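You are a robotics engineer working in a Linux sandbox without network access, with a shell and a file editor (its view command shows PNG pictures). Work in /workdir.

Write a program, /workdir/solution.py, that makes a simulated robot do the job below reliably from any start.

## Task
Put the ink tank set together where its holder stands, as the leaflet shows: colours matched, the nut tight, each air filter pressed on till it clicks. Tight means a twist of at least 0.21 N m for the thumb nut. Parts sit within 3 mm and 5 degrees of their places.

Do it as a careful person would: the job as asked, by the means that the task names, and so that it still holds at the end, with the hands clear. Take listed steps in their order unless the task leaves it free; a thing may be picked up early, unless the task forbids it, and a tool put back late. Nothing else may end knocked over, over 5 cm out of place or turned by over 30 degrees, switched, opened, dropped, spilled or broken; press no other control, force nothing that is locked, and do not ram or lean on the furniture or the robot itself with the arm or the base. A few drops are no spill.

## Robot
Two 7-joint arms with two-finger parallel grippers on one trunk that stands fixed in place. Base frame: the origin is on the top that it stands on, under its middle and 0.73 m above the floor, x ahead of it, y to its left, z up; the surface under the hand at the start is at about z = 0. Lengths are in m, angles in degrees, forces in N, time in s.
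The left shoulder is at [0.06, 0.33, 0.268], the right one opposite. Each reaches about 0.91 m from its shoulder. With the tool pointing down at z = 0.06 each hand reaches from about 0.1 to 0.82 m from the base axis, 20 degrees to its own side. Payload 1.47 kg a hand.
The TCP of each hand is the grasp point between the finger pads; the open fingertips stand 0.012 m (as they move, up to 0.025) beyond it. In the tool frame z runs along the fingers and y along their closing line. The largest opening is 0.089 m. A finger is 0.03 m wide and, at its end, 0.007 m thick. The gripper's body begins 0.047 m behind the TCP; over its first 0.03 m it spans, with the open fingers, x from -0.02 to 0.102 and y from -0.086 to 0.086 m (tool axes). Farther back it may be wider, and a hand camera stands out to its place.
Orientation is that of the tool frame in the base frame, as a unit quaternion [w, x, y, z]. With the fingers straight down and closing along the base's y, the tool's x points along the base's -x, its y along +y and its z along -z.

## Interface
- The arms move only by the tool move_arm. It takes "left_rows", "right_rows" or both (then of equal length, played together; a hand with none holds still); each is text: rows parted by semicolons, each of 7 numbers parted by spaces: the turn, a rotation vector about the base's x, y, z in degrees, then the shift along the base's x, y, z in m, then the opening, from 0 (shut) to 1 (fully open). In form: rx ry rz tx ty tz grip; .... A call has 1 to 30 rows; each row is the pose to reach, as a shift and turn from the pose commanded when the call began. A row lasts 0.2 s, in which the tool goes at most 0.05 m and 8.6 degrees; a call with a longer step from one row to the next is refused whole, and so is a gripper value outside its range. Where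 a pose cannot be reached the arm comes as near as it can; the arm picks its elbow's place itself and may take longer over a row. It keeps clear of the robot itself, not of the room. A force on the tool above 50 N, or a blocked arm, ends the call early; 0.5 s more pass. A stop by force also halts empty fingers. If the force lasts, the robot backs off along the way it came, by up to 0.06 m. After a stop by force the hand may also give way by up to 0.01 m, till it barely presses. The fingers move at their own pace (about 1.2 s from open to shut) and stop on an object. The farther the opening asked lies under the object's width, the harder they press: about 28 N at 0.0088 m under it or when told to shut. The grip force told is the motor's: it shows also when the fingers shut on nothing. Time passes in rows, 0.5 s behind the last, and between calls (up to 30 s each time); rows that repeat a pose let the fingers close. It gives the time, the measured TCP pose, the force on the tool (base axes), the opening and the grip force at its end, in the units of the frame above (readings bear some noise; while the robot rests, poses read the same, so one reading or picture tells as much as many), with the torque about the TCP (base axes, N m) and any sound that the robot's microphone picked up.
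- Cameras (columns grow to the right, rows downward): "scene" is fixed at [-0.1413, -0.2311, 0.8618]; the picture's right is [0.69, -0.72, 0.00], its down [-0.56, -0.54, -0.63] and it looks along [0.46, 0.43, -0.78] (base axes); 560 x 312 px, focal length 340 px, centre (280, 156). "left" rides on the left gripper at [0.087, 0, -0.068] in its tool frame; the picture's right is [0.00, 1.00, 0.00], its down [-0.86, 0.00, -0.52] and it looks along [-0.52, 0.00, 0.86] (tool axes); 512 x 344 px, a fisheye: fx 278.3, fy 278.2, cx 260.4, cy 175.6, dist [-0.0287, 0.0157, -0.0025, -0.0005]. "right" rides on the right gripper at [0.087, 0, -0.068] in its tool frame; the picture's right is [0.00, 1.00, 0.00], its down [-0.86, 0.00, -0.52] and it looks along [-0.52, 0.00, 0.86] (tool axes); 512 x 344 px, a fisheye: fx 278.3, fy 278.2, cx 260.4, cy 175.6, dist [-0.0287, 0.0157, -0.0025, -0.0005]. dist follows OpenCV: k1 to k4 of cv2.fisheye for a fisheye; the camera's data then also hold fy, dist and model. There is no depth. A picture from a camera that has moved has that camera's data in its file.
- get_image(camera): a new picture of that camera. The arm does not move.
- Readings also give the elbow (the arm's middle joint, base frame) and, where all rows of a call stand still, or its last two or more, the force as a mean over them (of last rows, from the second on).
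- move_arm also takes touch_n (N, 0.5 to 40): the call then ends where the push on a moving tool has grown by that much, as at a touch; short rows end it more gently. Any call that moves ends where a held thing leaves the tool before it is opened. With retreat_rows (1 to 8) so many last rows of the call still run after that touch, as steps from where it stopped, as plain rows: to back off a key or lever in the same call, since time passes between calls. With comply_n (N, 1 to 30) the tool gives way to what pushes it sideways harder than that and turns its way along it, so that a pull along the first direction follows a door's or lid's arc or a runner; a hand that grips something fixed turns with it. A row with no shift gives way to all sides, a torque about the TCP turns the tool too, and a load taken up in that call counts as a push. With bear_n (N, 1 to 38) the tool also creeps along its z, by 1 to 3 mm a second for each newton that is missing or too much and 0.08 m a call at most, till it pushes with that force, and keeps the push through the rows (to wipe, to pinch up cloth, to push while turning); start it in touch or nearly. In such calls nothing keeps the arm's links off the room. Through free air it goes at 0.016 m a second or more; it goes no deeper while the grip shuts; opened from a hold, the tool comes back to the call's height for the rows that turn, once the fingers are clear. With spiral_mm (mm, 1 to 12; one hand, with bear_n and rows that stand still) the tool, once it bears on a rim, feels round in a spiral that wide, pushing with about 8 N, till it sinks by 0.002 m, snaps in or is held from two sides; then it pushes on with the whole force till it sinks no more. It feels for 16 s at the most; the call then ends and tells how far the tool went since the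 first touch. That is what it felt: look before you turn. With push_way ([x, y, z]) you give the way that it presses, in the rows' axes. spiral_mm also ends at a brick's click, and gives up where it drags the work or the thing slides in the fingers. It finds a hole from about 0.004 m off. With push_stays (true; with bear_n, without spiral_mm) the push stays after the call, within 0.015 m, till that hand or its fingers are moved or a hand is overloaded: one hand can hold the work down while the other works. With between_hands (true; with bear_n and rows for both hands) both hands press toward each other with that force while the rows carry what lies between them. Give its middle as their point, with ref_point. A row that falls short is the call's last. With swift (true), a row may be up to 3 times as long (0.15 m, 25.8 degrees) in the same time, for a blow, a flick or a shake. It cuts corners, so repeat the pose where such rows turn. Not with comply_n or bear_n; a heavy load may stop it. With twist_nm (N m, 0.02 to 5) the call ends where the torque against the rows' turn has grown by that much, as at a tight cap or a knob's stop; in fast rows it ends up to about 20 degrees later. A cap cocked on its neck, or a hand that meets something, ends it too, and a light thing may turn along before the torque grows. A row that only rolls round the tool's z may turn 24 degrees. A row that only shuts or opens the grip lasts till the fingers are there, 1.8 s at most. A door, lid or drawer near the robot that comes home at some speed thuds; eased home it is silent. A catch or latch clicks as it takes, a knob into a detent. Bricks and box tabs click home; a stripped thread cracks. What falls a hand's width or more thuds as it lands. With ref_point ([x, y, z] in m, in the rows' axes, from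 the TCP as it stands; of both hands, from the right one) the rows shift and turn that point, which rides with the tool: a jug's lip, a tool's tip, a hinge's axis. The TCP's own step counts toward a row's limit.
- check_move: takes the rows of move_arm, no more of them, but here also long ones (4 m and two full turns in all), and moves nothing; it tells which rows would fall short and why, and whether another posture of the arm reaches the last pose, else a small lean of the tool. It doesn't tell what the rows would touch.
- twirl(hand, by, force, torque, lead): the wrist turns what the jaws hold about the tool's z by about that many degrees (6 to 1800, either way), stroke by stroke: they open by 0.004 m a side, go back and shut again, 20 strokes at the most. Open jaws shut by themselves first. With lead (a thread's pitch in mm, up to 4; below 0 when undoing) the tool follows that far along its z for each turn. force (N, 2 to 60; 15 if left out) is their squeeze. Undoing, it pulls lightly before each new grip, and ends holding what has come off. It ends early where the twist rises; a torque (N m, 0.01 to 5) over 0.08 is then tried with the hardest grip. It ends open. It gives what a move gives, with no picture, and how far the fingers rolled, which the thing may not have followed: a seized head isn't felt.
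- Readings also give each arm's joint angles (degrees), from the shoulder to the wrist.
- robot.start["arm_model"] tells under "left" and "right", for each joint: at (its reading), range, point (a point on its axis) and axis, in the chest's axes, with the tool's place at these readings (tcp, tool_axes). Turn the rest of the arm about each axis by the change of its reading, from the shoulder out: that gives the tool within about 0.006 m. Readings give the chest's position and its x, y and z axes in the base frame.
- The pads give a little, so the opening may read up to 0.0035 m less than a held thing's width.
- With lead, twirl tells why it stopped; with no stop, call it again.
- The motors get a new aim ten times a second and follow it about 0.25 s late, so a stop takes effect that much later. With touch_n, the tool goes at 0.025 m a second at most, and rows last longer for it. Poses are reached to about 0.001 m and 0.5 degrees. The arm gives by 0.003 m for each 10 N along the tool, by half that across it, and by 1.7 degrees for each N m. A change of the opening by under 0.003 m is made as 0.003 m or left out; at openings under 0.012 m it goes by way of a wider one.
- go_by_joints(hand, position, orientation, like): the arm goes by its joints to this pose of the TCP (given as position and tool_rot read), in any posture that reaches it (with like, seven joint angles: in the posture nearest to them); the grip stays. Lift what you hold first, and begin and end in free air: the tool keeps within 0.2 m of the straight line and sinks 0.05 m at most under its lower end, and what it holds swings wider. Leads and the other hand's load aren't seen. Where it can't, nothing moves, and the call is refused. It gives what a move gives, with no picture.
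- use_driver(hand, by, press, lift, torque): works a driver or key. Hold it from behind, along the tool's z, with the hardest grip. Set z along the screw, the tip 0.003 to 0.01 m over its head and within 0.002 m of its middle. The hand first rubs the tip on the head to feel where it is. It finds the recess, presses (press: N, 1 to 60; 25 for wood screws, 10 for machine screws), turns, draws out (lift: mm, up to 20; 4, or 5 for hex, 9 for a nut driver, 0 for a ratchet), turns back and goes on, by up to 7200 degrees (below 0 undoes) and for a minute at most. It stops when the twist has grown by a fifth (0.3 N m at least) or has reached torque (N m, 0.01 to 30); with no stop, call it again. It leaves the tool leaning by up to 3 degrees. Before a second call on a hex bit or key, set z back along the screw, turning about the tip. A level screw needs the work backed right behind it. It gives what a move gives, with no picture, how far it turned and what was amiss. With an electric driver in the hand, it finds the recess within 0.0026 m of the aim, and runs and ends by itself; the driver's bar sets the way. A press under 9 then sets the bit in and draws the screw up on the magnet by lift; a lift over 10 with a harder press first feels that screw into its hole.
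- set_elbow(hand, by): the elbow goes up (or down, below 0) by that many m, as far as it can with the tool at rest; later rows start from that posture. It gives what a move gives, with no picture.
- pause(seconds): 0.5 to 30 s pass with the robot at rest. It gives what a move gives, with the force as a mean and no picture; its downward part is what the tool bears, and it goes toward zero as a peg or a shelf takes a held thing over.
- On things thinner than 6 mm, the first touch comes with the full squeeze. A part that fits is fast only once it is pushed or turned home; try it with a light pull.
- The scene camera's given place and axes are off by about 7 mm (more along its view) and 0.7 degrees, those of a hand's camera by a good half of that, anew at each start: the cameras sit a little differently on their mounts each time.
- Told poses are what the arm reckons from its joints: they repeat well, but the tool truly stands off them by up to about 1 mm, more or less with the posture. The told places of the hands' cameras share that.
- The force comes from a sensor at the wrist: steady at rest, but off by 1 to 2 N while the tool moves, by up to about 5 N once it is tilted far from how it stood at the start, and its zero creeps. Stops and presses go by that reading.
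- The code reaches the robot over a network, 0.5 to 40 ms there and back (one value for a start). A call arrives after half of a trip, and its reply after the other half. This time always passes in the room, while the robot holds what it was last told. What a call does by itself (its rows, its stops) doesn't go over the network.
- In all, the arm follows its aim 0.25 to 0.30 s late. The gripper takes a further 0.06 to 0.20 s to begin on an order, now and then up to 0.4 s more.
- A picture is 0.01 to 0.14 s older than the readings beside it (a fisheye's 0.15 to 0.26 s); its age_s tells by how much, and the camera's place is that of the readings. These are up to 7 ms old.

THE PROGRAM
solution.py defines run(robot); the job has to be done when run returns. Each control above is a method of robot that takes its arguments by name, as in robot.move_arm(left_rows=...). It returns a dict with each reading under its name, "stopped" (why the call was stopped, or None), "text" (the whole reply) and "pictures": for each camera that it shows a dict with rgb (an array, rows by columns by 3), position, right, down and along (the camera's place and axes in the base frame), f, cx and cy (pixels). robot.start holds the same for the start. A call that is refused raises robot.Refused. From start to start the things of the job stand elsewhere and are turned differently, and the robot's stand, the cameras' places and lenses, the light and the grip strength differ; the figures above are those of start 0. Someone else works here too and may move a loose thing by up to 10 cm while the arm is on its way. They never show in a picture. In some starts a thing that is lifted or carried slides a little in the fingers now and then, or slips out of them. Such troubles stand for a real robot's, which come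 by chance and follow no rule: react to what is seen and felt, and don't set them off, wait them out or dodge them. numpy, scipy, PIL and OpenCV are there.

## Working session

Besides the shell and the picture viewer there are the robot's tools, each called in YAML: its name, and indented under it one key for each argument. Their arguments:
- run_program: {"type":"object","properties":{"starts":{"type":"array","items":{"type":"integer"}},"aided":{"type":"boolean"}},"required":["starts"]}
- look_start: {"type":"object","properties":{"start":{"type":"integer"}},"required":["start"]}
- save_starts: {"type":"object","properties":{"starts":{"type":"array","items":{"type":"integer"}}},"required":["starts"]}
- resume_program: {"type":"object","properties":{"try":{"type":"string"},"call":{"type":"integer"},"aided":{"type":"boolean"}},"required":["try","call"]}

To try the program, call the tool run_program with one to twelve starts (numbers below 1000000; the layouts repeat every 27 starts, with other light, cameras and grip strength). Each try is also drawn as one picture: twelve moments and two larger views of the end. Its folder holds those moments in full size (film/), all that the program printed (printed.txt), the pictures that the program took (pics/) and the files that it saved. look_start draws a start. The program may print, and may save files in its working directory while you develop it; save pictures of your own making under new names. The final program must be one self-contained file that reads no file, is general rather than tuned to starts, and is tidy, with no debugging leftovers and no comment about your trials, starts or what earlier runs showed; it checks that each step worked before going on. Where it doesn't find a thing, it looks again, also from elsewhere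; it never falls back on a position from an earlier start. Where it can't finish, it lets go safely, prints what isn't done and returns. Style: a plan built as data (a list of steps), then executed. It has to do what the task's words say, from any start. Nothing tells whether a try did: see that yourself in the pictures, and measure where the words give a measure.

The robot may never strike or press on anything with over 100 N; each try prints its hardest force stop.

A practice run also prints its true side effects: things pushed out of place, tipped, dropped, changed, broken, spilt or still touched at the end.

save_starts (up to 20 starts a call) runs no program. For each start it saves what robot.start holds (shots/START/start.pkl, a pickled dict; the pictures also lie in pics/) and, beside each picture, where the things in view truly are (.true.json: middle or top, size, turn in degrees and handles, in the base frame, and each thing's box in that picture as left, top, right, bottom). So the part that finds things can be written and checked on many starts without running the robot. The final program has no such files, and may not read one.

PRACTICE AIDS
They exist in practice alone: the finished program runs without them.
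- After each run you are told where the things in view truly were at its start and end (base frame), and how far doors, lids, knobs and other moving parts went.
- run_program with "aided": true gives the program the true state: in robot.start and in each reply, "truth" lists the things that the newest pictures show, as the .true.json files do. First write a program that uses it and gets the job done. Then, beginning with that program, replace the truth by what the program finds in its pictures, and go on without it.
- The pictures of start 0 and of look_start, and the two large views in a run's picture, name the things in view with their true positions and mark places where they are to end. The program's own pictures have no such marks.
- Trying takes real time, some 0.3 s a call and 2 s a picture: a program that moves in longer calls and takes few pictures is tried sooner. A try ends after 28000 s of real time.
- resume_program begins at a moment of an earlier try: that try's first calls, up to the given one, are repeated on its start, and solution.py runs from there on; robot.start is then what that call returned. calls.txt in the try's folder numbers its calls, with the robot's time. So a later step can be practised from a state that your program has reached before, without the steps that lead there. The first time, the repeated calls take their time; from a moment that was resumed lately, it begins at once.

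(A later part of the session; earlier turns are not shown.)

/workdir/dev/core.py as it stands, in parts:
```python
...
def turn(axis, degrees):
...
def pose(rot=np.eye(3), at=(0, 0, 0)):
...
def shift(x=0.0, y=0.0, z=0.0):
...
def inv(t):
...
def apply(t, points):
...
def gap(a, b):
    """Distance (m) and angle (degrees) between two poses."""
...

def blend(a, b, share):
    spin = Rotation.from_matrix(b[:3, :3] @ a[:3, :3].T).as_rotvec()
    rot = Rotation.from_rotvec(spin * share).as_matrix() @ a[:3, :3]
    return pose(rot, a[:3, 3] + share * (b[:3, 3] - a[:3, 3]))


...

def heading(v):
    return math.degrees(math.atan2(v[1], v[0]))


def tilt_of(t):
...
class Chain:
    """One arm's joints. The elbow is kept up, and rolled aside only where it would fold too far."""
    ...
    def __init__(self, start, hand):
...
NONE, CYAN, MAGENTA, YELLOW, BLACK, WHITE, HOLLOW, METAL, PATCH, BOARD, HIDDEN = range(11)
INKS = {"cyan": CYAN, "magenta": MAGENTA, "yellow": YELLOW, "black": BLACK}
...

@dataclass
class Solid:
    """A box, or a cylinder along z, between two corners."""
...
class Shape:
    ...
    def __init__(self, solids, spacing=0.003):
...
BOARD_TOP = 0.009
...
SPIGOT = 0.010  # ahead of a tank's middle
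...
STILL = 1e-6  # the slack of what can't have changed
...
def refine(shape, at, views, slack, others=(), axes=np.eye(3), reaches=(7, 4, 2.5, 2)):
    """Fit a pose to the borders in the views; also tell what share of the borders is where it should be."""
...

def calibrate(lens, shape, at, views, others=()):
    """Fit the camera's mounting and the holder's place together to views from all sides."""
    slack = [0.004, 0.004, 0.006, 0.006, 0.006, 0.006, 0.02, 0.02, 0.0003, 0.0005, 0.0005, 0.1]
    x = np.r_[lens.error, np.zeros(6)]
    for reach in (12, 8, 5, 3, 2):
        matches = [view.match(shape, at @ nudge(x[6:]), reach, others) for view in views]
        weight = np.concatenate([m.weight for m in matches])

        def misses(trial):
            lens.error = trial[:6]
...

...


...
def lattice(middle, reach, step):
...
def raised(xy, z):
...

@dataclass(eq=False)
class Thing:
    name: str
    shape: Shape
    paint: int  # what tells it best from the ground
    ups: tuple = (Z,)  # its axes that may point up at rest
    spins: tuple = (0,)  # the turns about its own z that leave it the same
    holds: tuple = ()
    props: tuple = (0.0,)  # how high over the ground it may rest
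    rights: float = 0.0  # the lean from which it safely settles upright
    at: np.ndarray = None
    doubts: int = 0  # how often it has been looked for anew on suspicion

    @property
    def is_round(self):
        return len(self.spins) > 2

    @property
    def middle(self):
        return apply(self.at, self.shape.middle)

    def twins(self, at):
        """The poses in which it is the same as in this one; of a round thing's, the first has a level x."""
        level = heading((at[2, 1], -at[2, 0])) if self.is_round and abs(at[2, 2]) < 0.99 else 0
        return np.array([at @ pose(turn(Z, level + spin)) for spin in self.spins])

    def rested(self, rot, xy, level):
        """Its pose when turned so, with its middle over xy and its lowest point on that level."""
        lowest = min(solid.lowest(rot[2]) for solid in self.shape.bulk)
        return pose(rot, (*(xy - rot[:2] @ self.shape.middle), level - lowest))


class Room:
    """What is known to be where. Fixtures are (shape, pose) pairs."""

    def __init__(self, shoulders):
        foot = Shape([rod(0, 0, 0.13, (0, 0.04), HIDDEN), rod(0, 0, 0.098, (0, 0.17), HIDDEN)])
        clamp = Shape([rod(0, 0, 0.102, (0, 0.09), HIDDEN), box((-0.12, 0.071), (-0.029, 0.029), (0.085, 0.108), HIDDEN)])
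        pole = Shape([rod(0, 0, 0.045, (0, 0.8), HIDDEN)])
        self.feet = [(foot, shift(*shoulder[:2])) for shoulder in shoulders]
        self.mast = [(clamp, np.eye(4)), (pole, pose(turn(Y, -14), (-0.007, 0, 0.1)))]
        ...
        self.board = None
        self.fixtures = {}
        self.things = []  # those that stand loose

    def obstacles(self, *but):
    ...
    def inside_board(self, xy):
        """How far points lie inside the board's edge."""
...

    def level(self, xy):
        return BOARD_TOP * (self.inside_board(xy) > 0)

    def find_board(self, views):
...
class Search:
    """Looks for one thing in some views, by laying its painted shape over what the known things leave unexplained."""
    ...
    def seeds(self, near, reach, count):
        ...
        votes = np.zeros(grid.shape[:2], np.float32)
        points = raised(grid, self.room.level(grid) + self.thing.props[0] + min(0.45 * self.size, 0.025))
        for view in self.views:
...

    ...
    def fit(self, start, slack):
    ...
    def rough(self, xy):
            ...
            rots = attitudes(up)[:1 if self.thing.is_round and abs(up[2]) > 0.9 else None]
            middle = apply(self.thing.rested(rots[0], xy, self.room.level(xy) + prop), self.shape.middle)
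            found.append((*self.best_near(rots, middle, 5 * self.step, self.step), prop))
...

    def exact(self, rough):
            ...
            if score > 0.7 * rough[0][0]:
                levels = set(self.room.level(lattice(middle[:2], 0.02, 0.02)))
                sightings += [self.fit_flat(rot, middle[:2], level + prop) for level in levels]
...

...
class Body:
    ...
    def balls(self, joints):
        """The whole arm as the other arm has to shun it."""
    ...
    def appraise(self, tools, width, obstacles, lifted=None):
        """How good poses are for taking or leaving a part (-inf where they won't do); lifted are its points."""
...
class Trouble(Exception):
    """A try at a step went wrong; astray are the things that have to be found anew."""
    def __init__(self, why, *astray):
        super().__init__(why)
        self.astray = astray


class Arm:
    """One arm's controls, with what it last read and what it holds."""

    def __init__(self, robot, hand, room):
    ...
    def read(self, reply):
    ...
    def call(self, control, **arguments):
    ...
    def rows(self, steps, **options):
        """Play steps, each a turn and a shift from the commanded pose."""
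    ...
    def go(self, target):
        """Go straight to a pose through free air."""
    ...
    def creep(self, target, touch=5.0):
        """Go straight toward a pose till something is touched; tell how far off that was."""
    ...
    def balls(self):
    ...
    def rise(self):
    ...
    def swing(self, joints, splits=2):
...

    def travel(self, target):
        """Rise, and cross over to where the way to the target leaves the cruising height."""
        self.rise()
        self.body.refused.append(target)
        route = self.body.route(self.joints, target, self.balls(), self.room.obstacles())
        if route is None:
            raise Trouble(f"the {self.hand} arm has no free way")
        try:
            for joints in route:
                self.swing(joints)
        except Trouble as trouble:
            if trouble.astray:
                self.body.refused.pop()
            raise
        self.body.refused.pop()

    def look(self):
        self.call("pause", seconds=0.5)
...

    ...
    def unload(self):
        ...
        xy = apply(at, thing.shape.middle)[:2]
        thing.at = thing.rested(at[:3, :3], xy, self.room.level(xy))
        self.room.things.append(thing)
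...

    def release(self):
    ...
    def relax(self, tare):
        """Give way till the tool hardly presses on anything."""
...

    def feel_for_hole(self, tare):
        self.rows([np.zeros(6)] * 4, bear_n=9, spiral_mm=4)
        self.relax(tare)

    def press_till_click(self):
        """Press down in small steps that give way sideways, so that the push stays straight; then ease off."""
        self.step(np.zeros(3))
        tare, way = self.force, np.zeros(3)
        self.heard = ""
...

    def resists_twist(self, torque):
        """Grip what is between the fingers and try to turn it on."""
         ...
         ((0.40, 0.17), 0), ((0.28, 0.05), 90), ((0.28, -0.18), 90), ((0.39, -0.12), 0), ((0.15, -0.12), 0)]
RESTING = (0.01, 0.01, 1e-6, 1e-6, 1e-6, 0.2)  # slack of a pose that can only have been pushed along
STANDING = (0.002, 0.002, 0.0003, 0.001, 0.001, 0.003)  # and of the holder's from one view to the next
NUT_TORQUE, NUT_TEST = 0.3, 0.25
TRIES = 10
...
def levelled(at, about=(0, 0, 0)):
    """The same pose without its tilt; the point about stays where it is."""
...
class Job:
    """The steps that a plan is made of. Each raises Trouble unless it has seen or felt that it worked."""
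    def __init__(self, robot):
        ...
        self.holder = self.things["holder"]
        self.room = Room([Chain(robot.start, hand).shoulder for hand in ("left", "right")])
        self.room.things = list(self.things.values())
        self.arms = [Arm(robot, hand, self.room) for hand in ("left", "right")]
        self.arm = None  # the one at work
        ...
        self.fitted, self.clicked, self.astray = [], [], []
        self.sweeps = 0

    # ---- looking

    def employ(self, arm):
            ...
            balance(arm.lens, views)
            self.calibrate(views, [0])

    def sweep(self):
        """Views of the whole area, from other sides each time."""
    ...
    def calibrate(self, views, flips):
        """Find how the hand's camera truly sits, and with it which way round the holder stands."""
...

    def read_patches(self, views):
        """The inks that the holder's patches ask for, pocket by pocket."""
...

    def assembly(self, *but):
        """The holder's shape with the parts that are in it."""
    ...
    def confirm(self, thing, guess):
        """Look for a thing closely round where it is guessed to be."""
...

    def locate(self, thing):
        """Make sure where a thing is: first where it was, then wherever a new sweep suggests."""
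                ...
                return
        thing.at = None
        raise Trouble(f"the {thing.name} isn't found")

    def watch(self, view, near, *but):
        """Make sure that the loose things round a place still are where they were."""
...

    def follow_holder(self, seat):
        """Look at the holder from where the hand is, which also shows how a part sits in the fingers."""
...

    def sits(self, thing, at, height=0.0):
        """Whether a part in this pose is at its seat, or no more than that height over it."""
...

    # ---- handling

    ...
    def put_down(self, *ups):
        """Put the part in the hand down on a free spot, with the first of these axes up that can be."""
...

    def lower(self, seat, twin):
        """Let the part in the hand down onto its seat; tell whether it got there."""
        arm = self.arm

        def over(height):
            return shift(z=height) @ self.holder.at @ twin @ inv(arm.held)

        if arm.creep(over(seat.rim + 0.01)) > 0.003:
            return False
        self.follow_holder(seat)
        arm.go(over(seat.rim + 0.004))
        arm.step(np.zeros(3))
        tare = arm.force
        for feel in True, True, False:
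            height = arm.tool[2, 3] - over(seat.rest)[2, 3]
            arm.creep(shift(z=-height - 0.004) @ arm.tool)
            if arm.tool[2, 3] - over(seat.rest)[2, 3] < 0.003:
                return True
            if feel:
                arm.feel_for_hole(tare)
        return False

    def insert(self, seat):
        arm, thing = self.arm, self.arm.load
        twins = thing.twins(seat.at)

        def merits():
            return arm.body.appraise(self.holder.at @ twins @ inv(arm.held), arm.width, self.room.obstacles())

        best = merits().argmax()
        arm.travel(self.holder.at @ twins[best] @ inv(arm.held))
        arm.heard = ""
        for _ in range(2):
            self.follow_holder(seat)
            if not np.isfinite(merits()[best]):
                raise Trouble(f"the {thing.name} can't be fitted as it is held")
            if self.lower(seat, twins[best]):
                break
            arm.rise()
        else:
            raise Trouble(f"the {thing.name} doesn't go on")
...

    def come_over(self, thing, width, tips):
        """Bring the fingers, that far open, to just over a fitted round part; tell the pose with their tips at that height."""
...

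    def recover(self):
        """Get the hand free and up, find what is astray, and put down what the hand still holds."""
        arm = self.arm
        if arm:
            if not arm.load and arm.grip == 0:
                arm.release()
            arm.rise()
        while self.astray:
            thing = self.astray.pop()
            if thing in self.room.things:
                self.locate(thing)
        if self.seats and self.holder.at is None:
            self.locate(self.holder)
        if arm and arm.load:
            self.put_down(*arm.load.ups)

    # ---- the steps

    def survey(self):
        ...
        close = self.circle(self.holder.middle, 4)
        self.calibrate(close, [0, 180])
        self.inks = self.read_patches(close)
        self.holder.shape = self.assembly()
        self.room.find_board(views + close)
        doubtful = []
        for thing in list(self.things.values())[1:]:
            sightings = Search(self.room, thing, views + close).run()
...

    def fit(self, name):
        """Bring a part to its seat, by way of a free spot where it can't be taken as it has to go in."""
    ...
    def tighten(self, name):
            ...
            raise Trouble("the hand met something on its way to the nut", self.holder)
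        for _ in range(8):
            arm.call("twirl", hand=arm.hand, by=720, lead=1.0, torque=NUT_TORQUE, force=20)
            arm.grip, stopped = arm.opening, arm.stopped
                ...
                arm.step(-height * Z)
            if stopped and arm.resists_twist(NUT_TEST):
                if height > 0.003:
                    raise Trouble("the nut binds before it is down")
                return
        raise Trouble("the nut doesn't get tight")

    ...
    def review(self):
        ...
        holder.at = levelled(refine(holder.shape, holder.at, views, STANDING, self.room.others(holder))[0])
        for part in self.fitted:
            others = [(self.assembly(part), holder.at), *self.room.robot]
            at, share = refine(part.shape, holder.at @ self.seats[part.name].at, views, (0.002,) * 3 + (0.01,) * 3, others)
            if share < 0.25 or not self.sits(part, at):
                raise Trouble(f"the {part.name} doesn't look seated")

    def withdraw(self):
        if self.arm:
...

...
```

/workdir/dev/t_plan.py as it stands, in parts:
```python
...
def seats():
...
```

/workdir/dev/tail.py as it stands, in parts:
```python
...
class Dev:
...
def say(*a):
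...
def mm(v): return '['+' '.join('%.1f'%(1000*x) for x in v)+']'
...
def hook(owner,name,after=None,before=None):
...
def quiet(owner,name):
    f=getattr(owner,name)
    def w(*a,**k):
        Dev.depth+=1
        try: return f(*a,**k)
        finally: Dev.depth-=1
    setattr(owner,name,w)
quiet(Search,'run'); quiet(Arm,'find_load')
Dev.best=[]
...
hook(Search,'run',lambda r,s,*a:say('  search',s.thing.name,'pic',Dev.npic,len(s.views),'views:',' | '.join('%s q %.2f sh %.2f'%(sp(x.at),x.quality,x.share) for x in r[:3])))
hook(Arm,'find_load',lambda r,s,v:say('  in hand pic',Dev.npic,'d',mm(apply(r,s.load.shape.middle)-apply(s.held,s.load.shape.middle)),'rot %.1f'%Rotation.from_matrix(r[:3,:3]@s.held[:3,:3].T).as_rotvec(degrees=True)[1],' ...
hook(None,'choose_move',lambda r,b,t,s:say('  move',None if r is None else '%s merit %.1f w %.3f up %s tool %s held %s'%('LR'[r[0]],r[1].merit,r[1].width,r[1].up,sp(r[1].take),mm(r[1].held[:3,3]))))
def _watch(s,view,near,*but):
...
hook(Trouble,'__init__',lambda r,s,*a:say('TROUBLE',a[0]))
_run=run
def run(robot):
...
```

```bash
cd /workdir/dev; python - <<'EOF'
def sub(f,a,b):
    s=open(f).read(); assert s.count(a)==1,(f,a[:60],s.count(a)); open(f,'w').write(s.replace(a,b))
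def between(f,a,b,new):
    s=open(f).read(); i=s.index(a); j=s.index(b,i) if b else len(s); open(f,'w').write(s[:i]+new+s[j:])

# ---- head: unused helpers
between('p0_head.py','def blend(','def heading(','')

# ---- room: what a part may rest on
sub('p5_find.py','''    def level(self, xy):
        return BOARD_TOP * (self.inside_board(xy) > 0)
''','''    def level(self, xy, thing):
        """The height of what the thing would rest on at these points: the table, the board or the holder."""
        level, holder = BOARD_TOP * (self.inside_board(xy) > 0), self.things[0]
        if thing is not holder and holder.at is not None:
            local = apply(inv(holder.at), raised(np.asarray(xy), 0.0))[..., :2]
            for solid in holder.shape.bulk:
                over = (np.abs(local - solid.middle[:2]) < solid.half[:2]).all(-1) & (not solid.round)
                level = np.maximum(level, over * (holder.at[2, 3] + solid.high[2]))
        return level
''')
sub('p5_find.py','self.things = []  # those that stand loose','self.things = things  # the holder, and the parts that stand loose')
sub('p5_find.py','def __init__(self, shoulders):','def __init__(self, shoulders, things):')
sub('p5_find.py','self.room.level(grid) +','self.room.level(grid, self.thing) +')
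sub('p5_find.py','self.room.level(xy) + prop','self.room.level(xy, self.thing) + prop')
sub('p5_find.py','self.room.level(lattice(middle[:2], 0.02, 0.02))','self.room.level(lattice(middle[:2], 0.02, 0.02), self.thing)')
sub('p8_arm.py','self.room.level(xy))','self.room.level(xy, thing))')

# ---- arm
sub('p8_arm.py','''        self.astray = astray
''','''        self.astray = astray


class Hopeless(Trouble):
    """Trying again wouldn't help."""
''')
between('p8_arm.py','    def travel(','    def look(','''    def travel(self, target):
        """Rise, and cross over to where the way to the target leaves the cruising height."""
        self.rise()
        route = self.body.route(self.joints, target, self.balls(), self.room.obstacles())
        try:
            if route is None:
                raise Trouble(f"the {self.hand} arm has no free way")
            for joints in route:
                self.swing(joints)
        except Trouble as trouble:
            if not trouble.astray:
                self.body.refused.append(target)
            raise

''')
between('p8_arm.py','    def feel_for_hole(','    def press_till_click(','''    def feel_for_hole(self, tare):
        """Bear down and feel round; tell whether the part went in or is held from the sides."""
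        self.rows([np.zeros(6)] * 4, bear_n=9, spiral_mm=4)
        caught = "sank" in (self.stopped or "")
        self.relax(tare)
        return caught

''')

# ---- job
f='p9_job.py'
sub(f,'RESTING = (0.01, 0.01, 1e-6, 1e-6, 1e-6, 0.2)','RESTING = (0.01, 0.01, STILL, STILL, STILL, 0.2)')
sub(f,'NUT_TORQUE, NUT_TEST','SEATED = (0.0005, 0.0005, 0.0005, 0.003, 0.003, 0.003)  # and of a part in its seat\nNUT_TORQUE, NUT_TEST')
sub(f,'''        self.room = Room([Chain(robot.start, hand).shoulder for hand in ("left", "right")])
        self.room.things = list(self.things.values())
''','''        self.room = Room([Chain(robot.start, hand).shoulder for hand in ("left", "right")], list(self.things.values()))
''')
sub(f,'''        self.sweeps = 0
''','''        self.sweeps = 0
        self.troubled = False
''')
sub(f,'''            self.calibrate(views, [0])
''','''            self.calibrate(views)
''')
between(f,'    def calibrate(','    def read_patches(','''    def calibrate(self, views):
        """Find how the hand's camera truly sits, and with it where and which way round the holder stands."""
        lens, holder, fits = self.arm.lens, self.holder, []
        for offset in product((0, -0.008, 0.008), repeat=2):
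            lens.error = error = np.r_[offset, np.zeros(4)]
            for sighting, flip in product(Search(self.room, holder, views).run(holder.middle, 0.15)[:1], (0, 180)):
                start = levelled(sighting.at) @ shift(SPIGOT) @ pose(turn(Z, flip)) @ shift(-SPIGOT)
                start[2, 3], lens.error = BOARD_TOP, error
                fits.append((*calibrate(lens, holder.shape, start, views, self.room.others(holder)), lens.error))
            if any(share > 0.72 for _, share, _ in fits):
                break
        if not any(share > 0.52 for _, share, _ in fits):
            lens.error = np.zeros(6)
            raise Trouble("the holder doesn't look as it should")
        at, _, lens.error = max(fits, key=lambda fit: fit[1])
        holder.at, self.arm.calibrated = levelled(at), True

''')
between(f,'    def locate(','    def watch(','''    def locate(self, thing, sweeps=3):
        """Make sure where a thing is: first where it was, then wherever new sweeps suggest."""
        if thing.at is not None and self.confirm(thing, thing.at):
            return True
        for _ in range(sweeps):
            if any(self.confirm(thing, sighting.at) for sighting in Search(self.room, thing, self.sweep()).run()[:3]):
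                return True
        thing.at = None
        return False

''')
between(f,'    def sits(','    # ---- handling','''    def sits(self, thing):
        """Whether a part has been found at its seat."""
        seat = self.seats[thing.name]
        off = inv(self.holder.at @ seat.at) @ thing.at
        turned = 0 if thing.is_round else min(gap(off, pose(turn(Z, spin)))[1] for spin in thing.spins)
        return (math.hypot(*apply(off, thing.shape.middle)[:2] - thing.shape.middle[:2]) < 0.003
                and -0.004 < off[2, 3] < seat.rest + 0.004 and max(turned, tilt_of(off) / (1 + thing.is_round)) < 5)

    def looks_seated(self, part, views, height=0.0):
        """Whether the views show a part that high over its seat."""
        others = [(self.assembly(part), self.holder.at), *self.room.others(self.holder, part)]
        at = shift(z=height) @ self.holder.at @ self.seats[part.name].at
        return refine(part.shape, at, views, SEATED, others, reaches=(3, 2))[1] > (0.12 if part.paint == METAL else 0.3)

''')
between(f,'    def lower(','    def come_over(','''    def lower(self, seat, twin):
        """Let the part in the hand down onto its seat; tell whether it got there."""
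        arm = self.arm

        def over(height):
            return shift(z=height) @ self.holder.at @ twin @ inv(arm.held)

        def spare():
            return arm.tool[2, 3] - over(seat.rest)[2, 3]

        if arm.creep(over(seat.rim + 0.012)) > 0.003:
            return False
        self.follow_holder(seat)
        arm.go(over(seat.rim + 0.005))
        arm.step(np.zeros(3))
        tare, lead_in = arm.force, seat.rim - seat.rest
        caught = lead_in > 0.01  # the depth alone tells that a part with a long way in has gone in
        for last in False, False, True:
            arm.creep(shift(z=-spare() - 0.004) @ arm.tool)
            if caught and abs(spare()) < min(0.005, lead_in / 2):
                return True
            if not last:
                caught |= arm.feel_for_hole(tare)
        return False

    def insert(self, seat):
        arm, thing = self.arm, self.arm.load
        twins = thing.twins(seat.at)

        def merits():
            return arm.body.appraise(self.holder.at @ twins @ inv(arm.held), arm.width, self.room.obstacles())

        best = merits().argmax()
        arm.travel(self.holder.at @ twins[best] @ inv(arm.held))
        arm.heard = ""
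        for _ in range(2):
            self.follow_holder(seat)
            if not np.isfinite(merits()[best]):
                raise Trouble(f"the {thing.name} can't be fitted as it is held")
            if self.lower(seat, twins[best]) or "snap" in arm.heard:
                break
            arm.rise()
        else:
            raise Trouble(f"the {thing.name} doesn't go on", self.holder)
        arm.release()
        thing.at = shift(z=seat.rest) @ self.holder.at @ seat.at
        if "snap" in arm.heard:
            self.clicked.append(thing)
        arm.go(shift(z=0.05) @ arm.tool)
        views = [self.follow_holder(seat)]
        if not any(self.looks_seated(thing, views, height) for height in {seat.rest, 0.0}):
            raise Trouble(f"the {thing.name} doesn't look seated")

''')
between(f,'    def recover(','    # ---- the steps','''    def recover(self):
        """Get the hand free and up, find what is astray, and put down what the hand still holds."""
        arm = self.arm
        if arm:
            if not arm.load and arm.grip == 0:
                arm.release()
            arm.rise()
        if self.seats and (self.holder in self.astray or self.holder.at is None) and not self.locate(self.holder):
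            raise Hopeless("the holder isn't found")
        while self.astray:
            thing = self.astray.pop()
            if thing in self.room.things[1:]:
                self.locate(thing, 1)
        if arm and arm.load:
            self.put_down(*arm.load.ups)
        self.troubled = False

''')
sub(f,"        self.calibrate(close, [0, 180])\n","        self.calibrate(close)\n")
sub(f,"        doubtful = []\n","")
sub(f,'''            self.locate(thing)
            if self.sits(thing, thing.at, seat.rest):
''','''            if not self.locate(thing):
                raise Hopeless(f"the {name} isn't found")
            if self.sits(thing):
''')
between(f,'''        for part in self.fitted:
            others''','    def withdraw(','''        for part in self.fitted:
            if not self.looks_seated(part, views):
                raise Trouble(f"the {part.name} doesn't look seated")

''')
sub(f,'''            if stopped and arm.resists_twist(NUT_TEST):
                if height > 0.003:
                    raise Trouble("the nut binds before it is down")
                return
''','''            if stopped and arm.resists_twist(NUT_TEST):
                if height < 0.003:
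                    return
                arm.call("twirl", hand=arm.hand, by=-360, lead=-1.0, force=40)  # it binds before it is down
''')
sub(f,"        for _ in range(8):\n            arm.call(\"twirl\"","        for _ in range(10):\n            arm.call(\"twirl\"")
between(f,'@dataclass\nclass Step:',None,'''@dataclass(eq=False)
class Step:
    title: str
    action: callable
    arguments: tuple = ()
    needs: tuple = ()  # the steps that have to have worked before it
    tries: int = TRIES


def make_plan(job):
    survey = Step("find the holder and the parts", job.survey, tries=3)
    tanks = [Step(f"put the {ink} tank into its pocket", job.fit, (f"{ink} tank",), (survey,)) for ink in INKS]
    bar = Step("lay the clamp bar over the tanks", job.fit, ("clamp bar",), tuple(tanks))
    nut = Step("put the thumb nut on the stud", job.fit, ("thumb nut",), (bar,))
    tight = Step("tighten the thumb nut", job.tighten, ("thumb nut",), (nut,), 3)
    plan = [survey, *tanks, bar, nut, tight]
    for ink in INKS:
        on = Step(f"put the {ink} filter on its tank", job.fit, (f"{ink} filter",), (nut,))
        plan += [on, Step(f"press the {ink} filter till it clicks", job.click, (f"{ink} filter",), (on,), 4)]
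    return plan + [Step("check the finished set", job.review, (), tuple(plan), 2),
                   Step("take the hands clear", job.withdraw, tries=4)]


def attempt(robot, job, step):
    """Try a step till it has worked; tell whether it has."""
    for _ in range(step.tries):
        try:
            if job.troubled:
                job.recover()
            step.action(*step.arguments)
            return True
        except (Trouble, robot.Refused) as trouble:
            print(f"{step.title}: {trouble}")
            job.troubled = True
            job.astray += [thing for thing in getattr(trouble, "astray", ()) if thing not in job.astray]
            if isinstance(trouble, Hopeless):
                break
    return False


def run(robot):
    job = Job(robot)
    undone = []
    for step in make_plan(job):
        if any(need in undone for need in step.needs) or not attempt(robot, job, step):
            undone.append(step)
    print("Not done: " + "; ".join(step.title for step in undone) if undone else "The set is put together.")
''')
sub(f,'''        if self.seats and (self.holder in self.astray or self.holder.at is None) and not self.locate(self.holder):
            raise Hopeless("the holder isn't found")
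        while self.astray:
            thing = self.astray.pop()
            if thing in self.room.things[1:]:
                self.locate(thing, 1)
''','''        while self.astray:
            thing = self.astray.pop()
            if thing in self.room.things:
                self.locate(thing, 3 if thing is self.holder else 1)
''')
sub(f,'''        thing.at = None
        return False
''','''        if thing is not self.holder:
            thing.at = None
        return False
''')
# ---- dev tail
t='tail.py'
sub(t,"quiet(Arm,'find_load')","quiet(None,'find_load')")
sub(t,'''    f=getattr(owner,name)
    def w(*a,**k):
        Dev.depth+=1
        try: return f(*a,**k)
        finally: Dev.depth-=1
    setattr(owner,name,w)''','''    f=globals()[name] if owner is None else getattr(owner,name)
    def w(*a,**k):
        Dev.depth+=1
        try: return f(*a,**k)
        finally: Dev.depth-=1
    if owner is None: globals()[name]=w
    else: setattr(owner,name,w)''')
between(t,"hook(Arm,'find_load'","hook(None,'choose_move'",'''hook(None,'find_load',lambda r,v,sh,at:say('  in hand pic',Dev.npic,'d',mm((apply(r,sh.middle)-apply(at,sh.middle))@v.tool[:3,:3]),'rot %.1f'%gap(r,at)[1],'shares %.2f %.2f'%(Dev.best[0],max(Dev.best))),lambda *a:Dev.best.clear())
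hook(Job,'looks_seated',lambda r,s,p,*a:say('  seated',p.name,r,'%.2f'%Dev.best[-1]))
quiet(Job,'looks_seated')
''')
sub(t,"_run=run","""def _end(r,robot,job,step):
    if not r: say('FAILED',step.title)
hook(None,'attempt',_end)
_run=run""")
EOF
grep -n "Room(" *.py | cut -c1-120; sh mk.sh tail.py; python -c "import ast;ast.parse(open('../solution.py').read())"; python -m pyflakes core.py 2>/dev/null | head
```

```text
core.py:1430:        self.room = Room([Chain(robot.start, hand).shoulder for hand in ("left", "right")])
p9_job.py:45:        self.room = Room([Chain(robot.start, hand).shoulder for hand in ("left", "right")], list(self.thing
t_cal.py:22:        room=Room([np.array([.06,.33,.268]),np.array([.06,-.33,.268])]); th=make_things(); room.things=list(
t_find.py:11:    room=Room([(.06,.33,.268),(.06,-.33,.268)]); room.things=th=mkthings()
t_plan.py:11:    th=make_things(); room=Room([(.06,.33,.268),(.06,-.33,.268)]); room.things=list(th.values())
```

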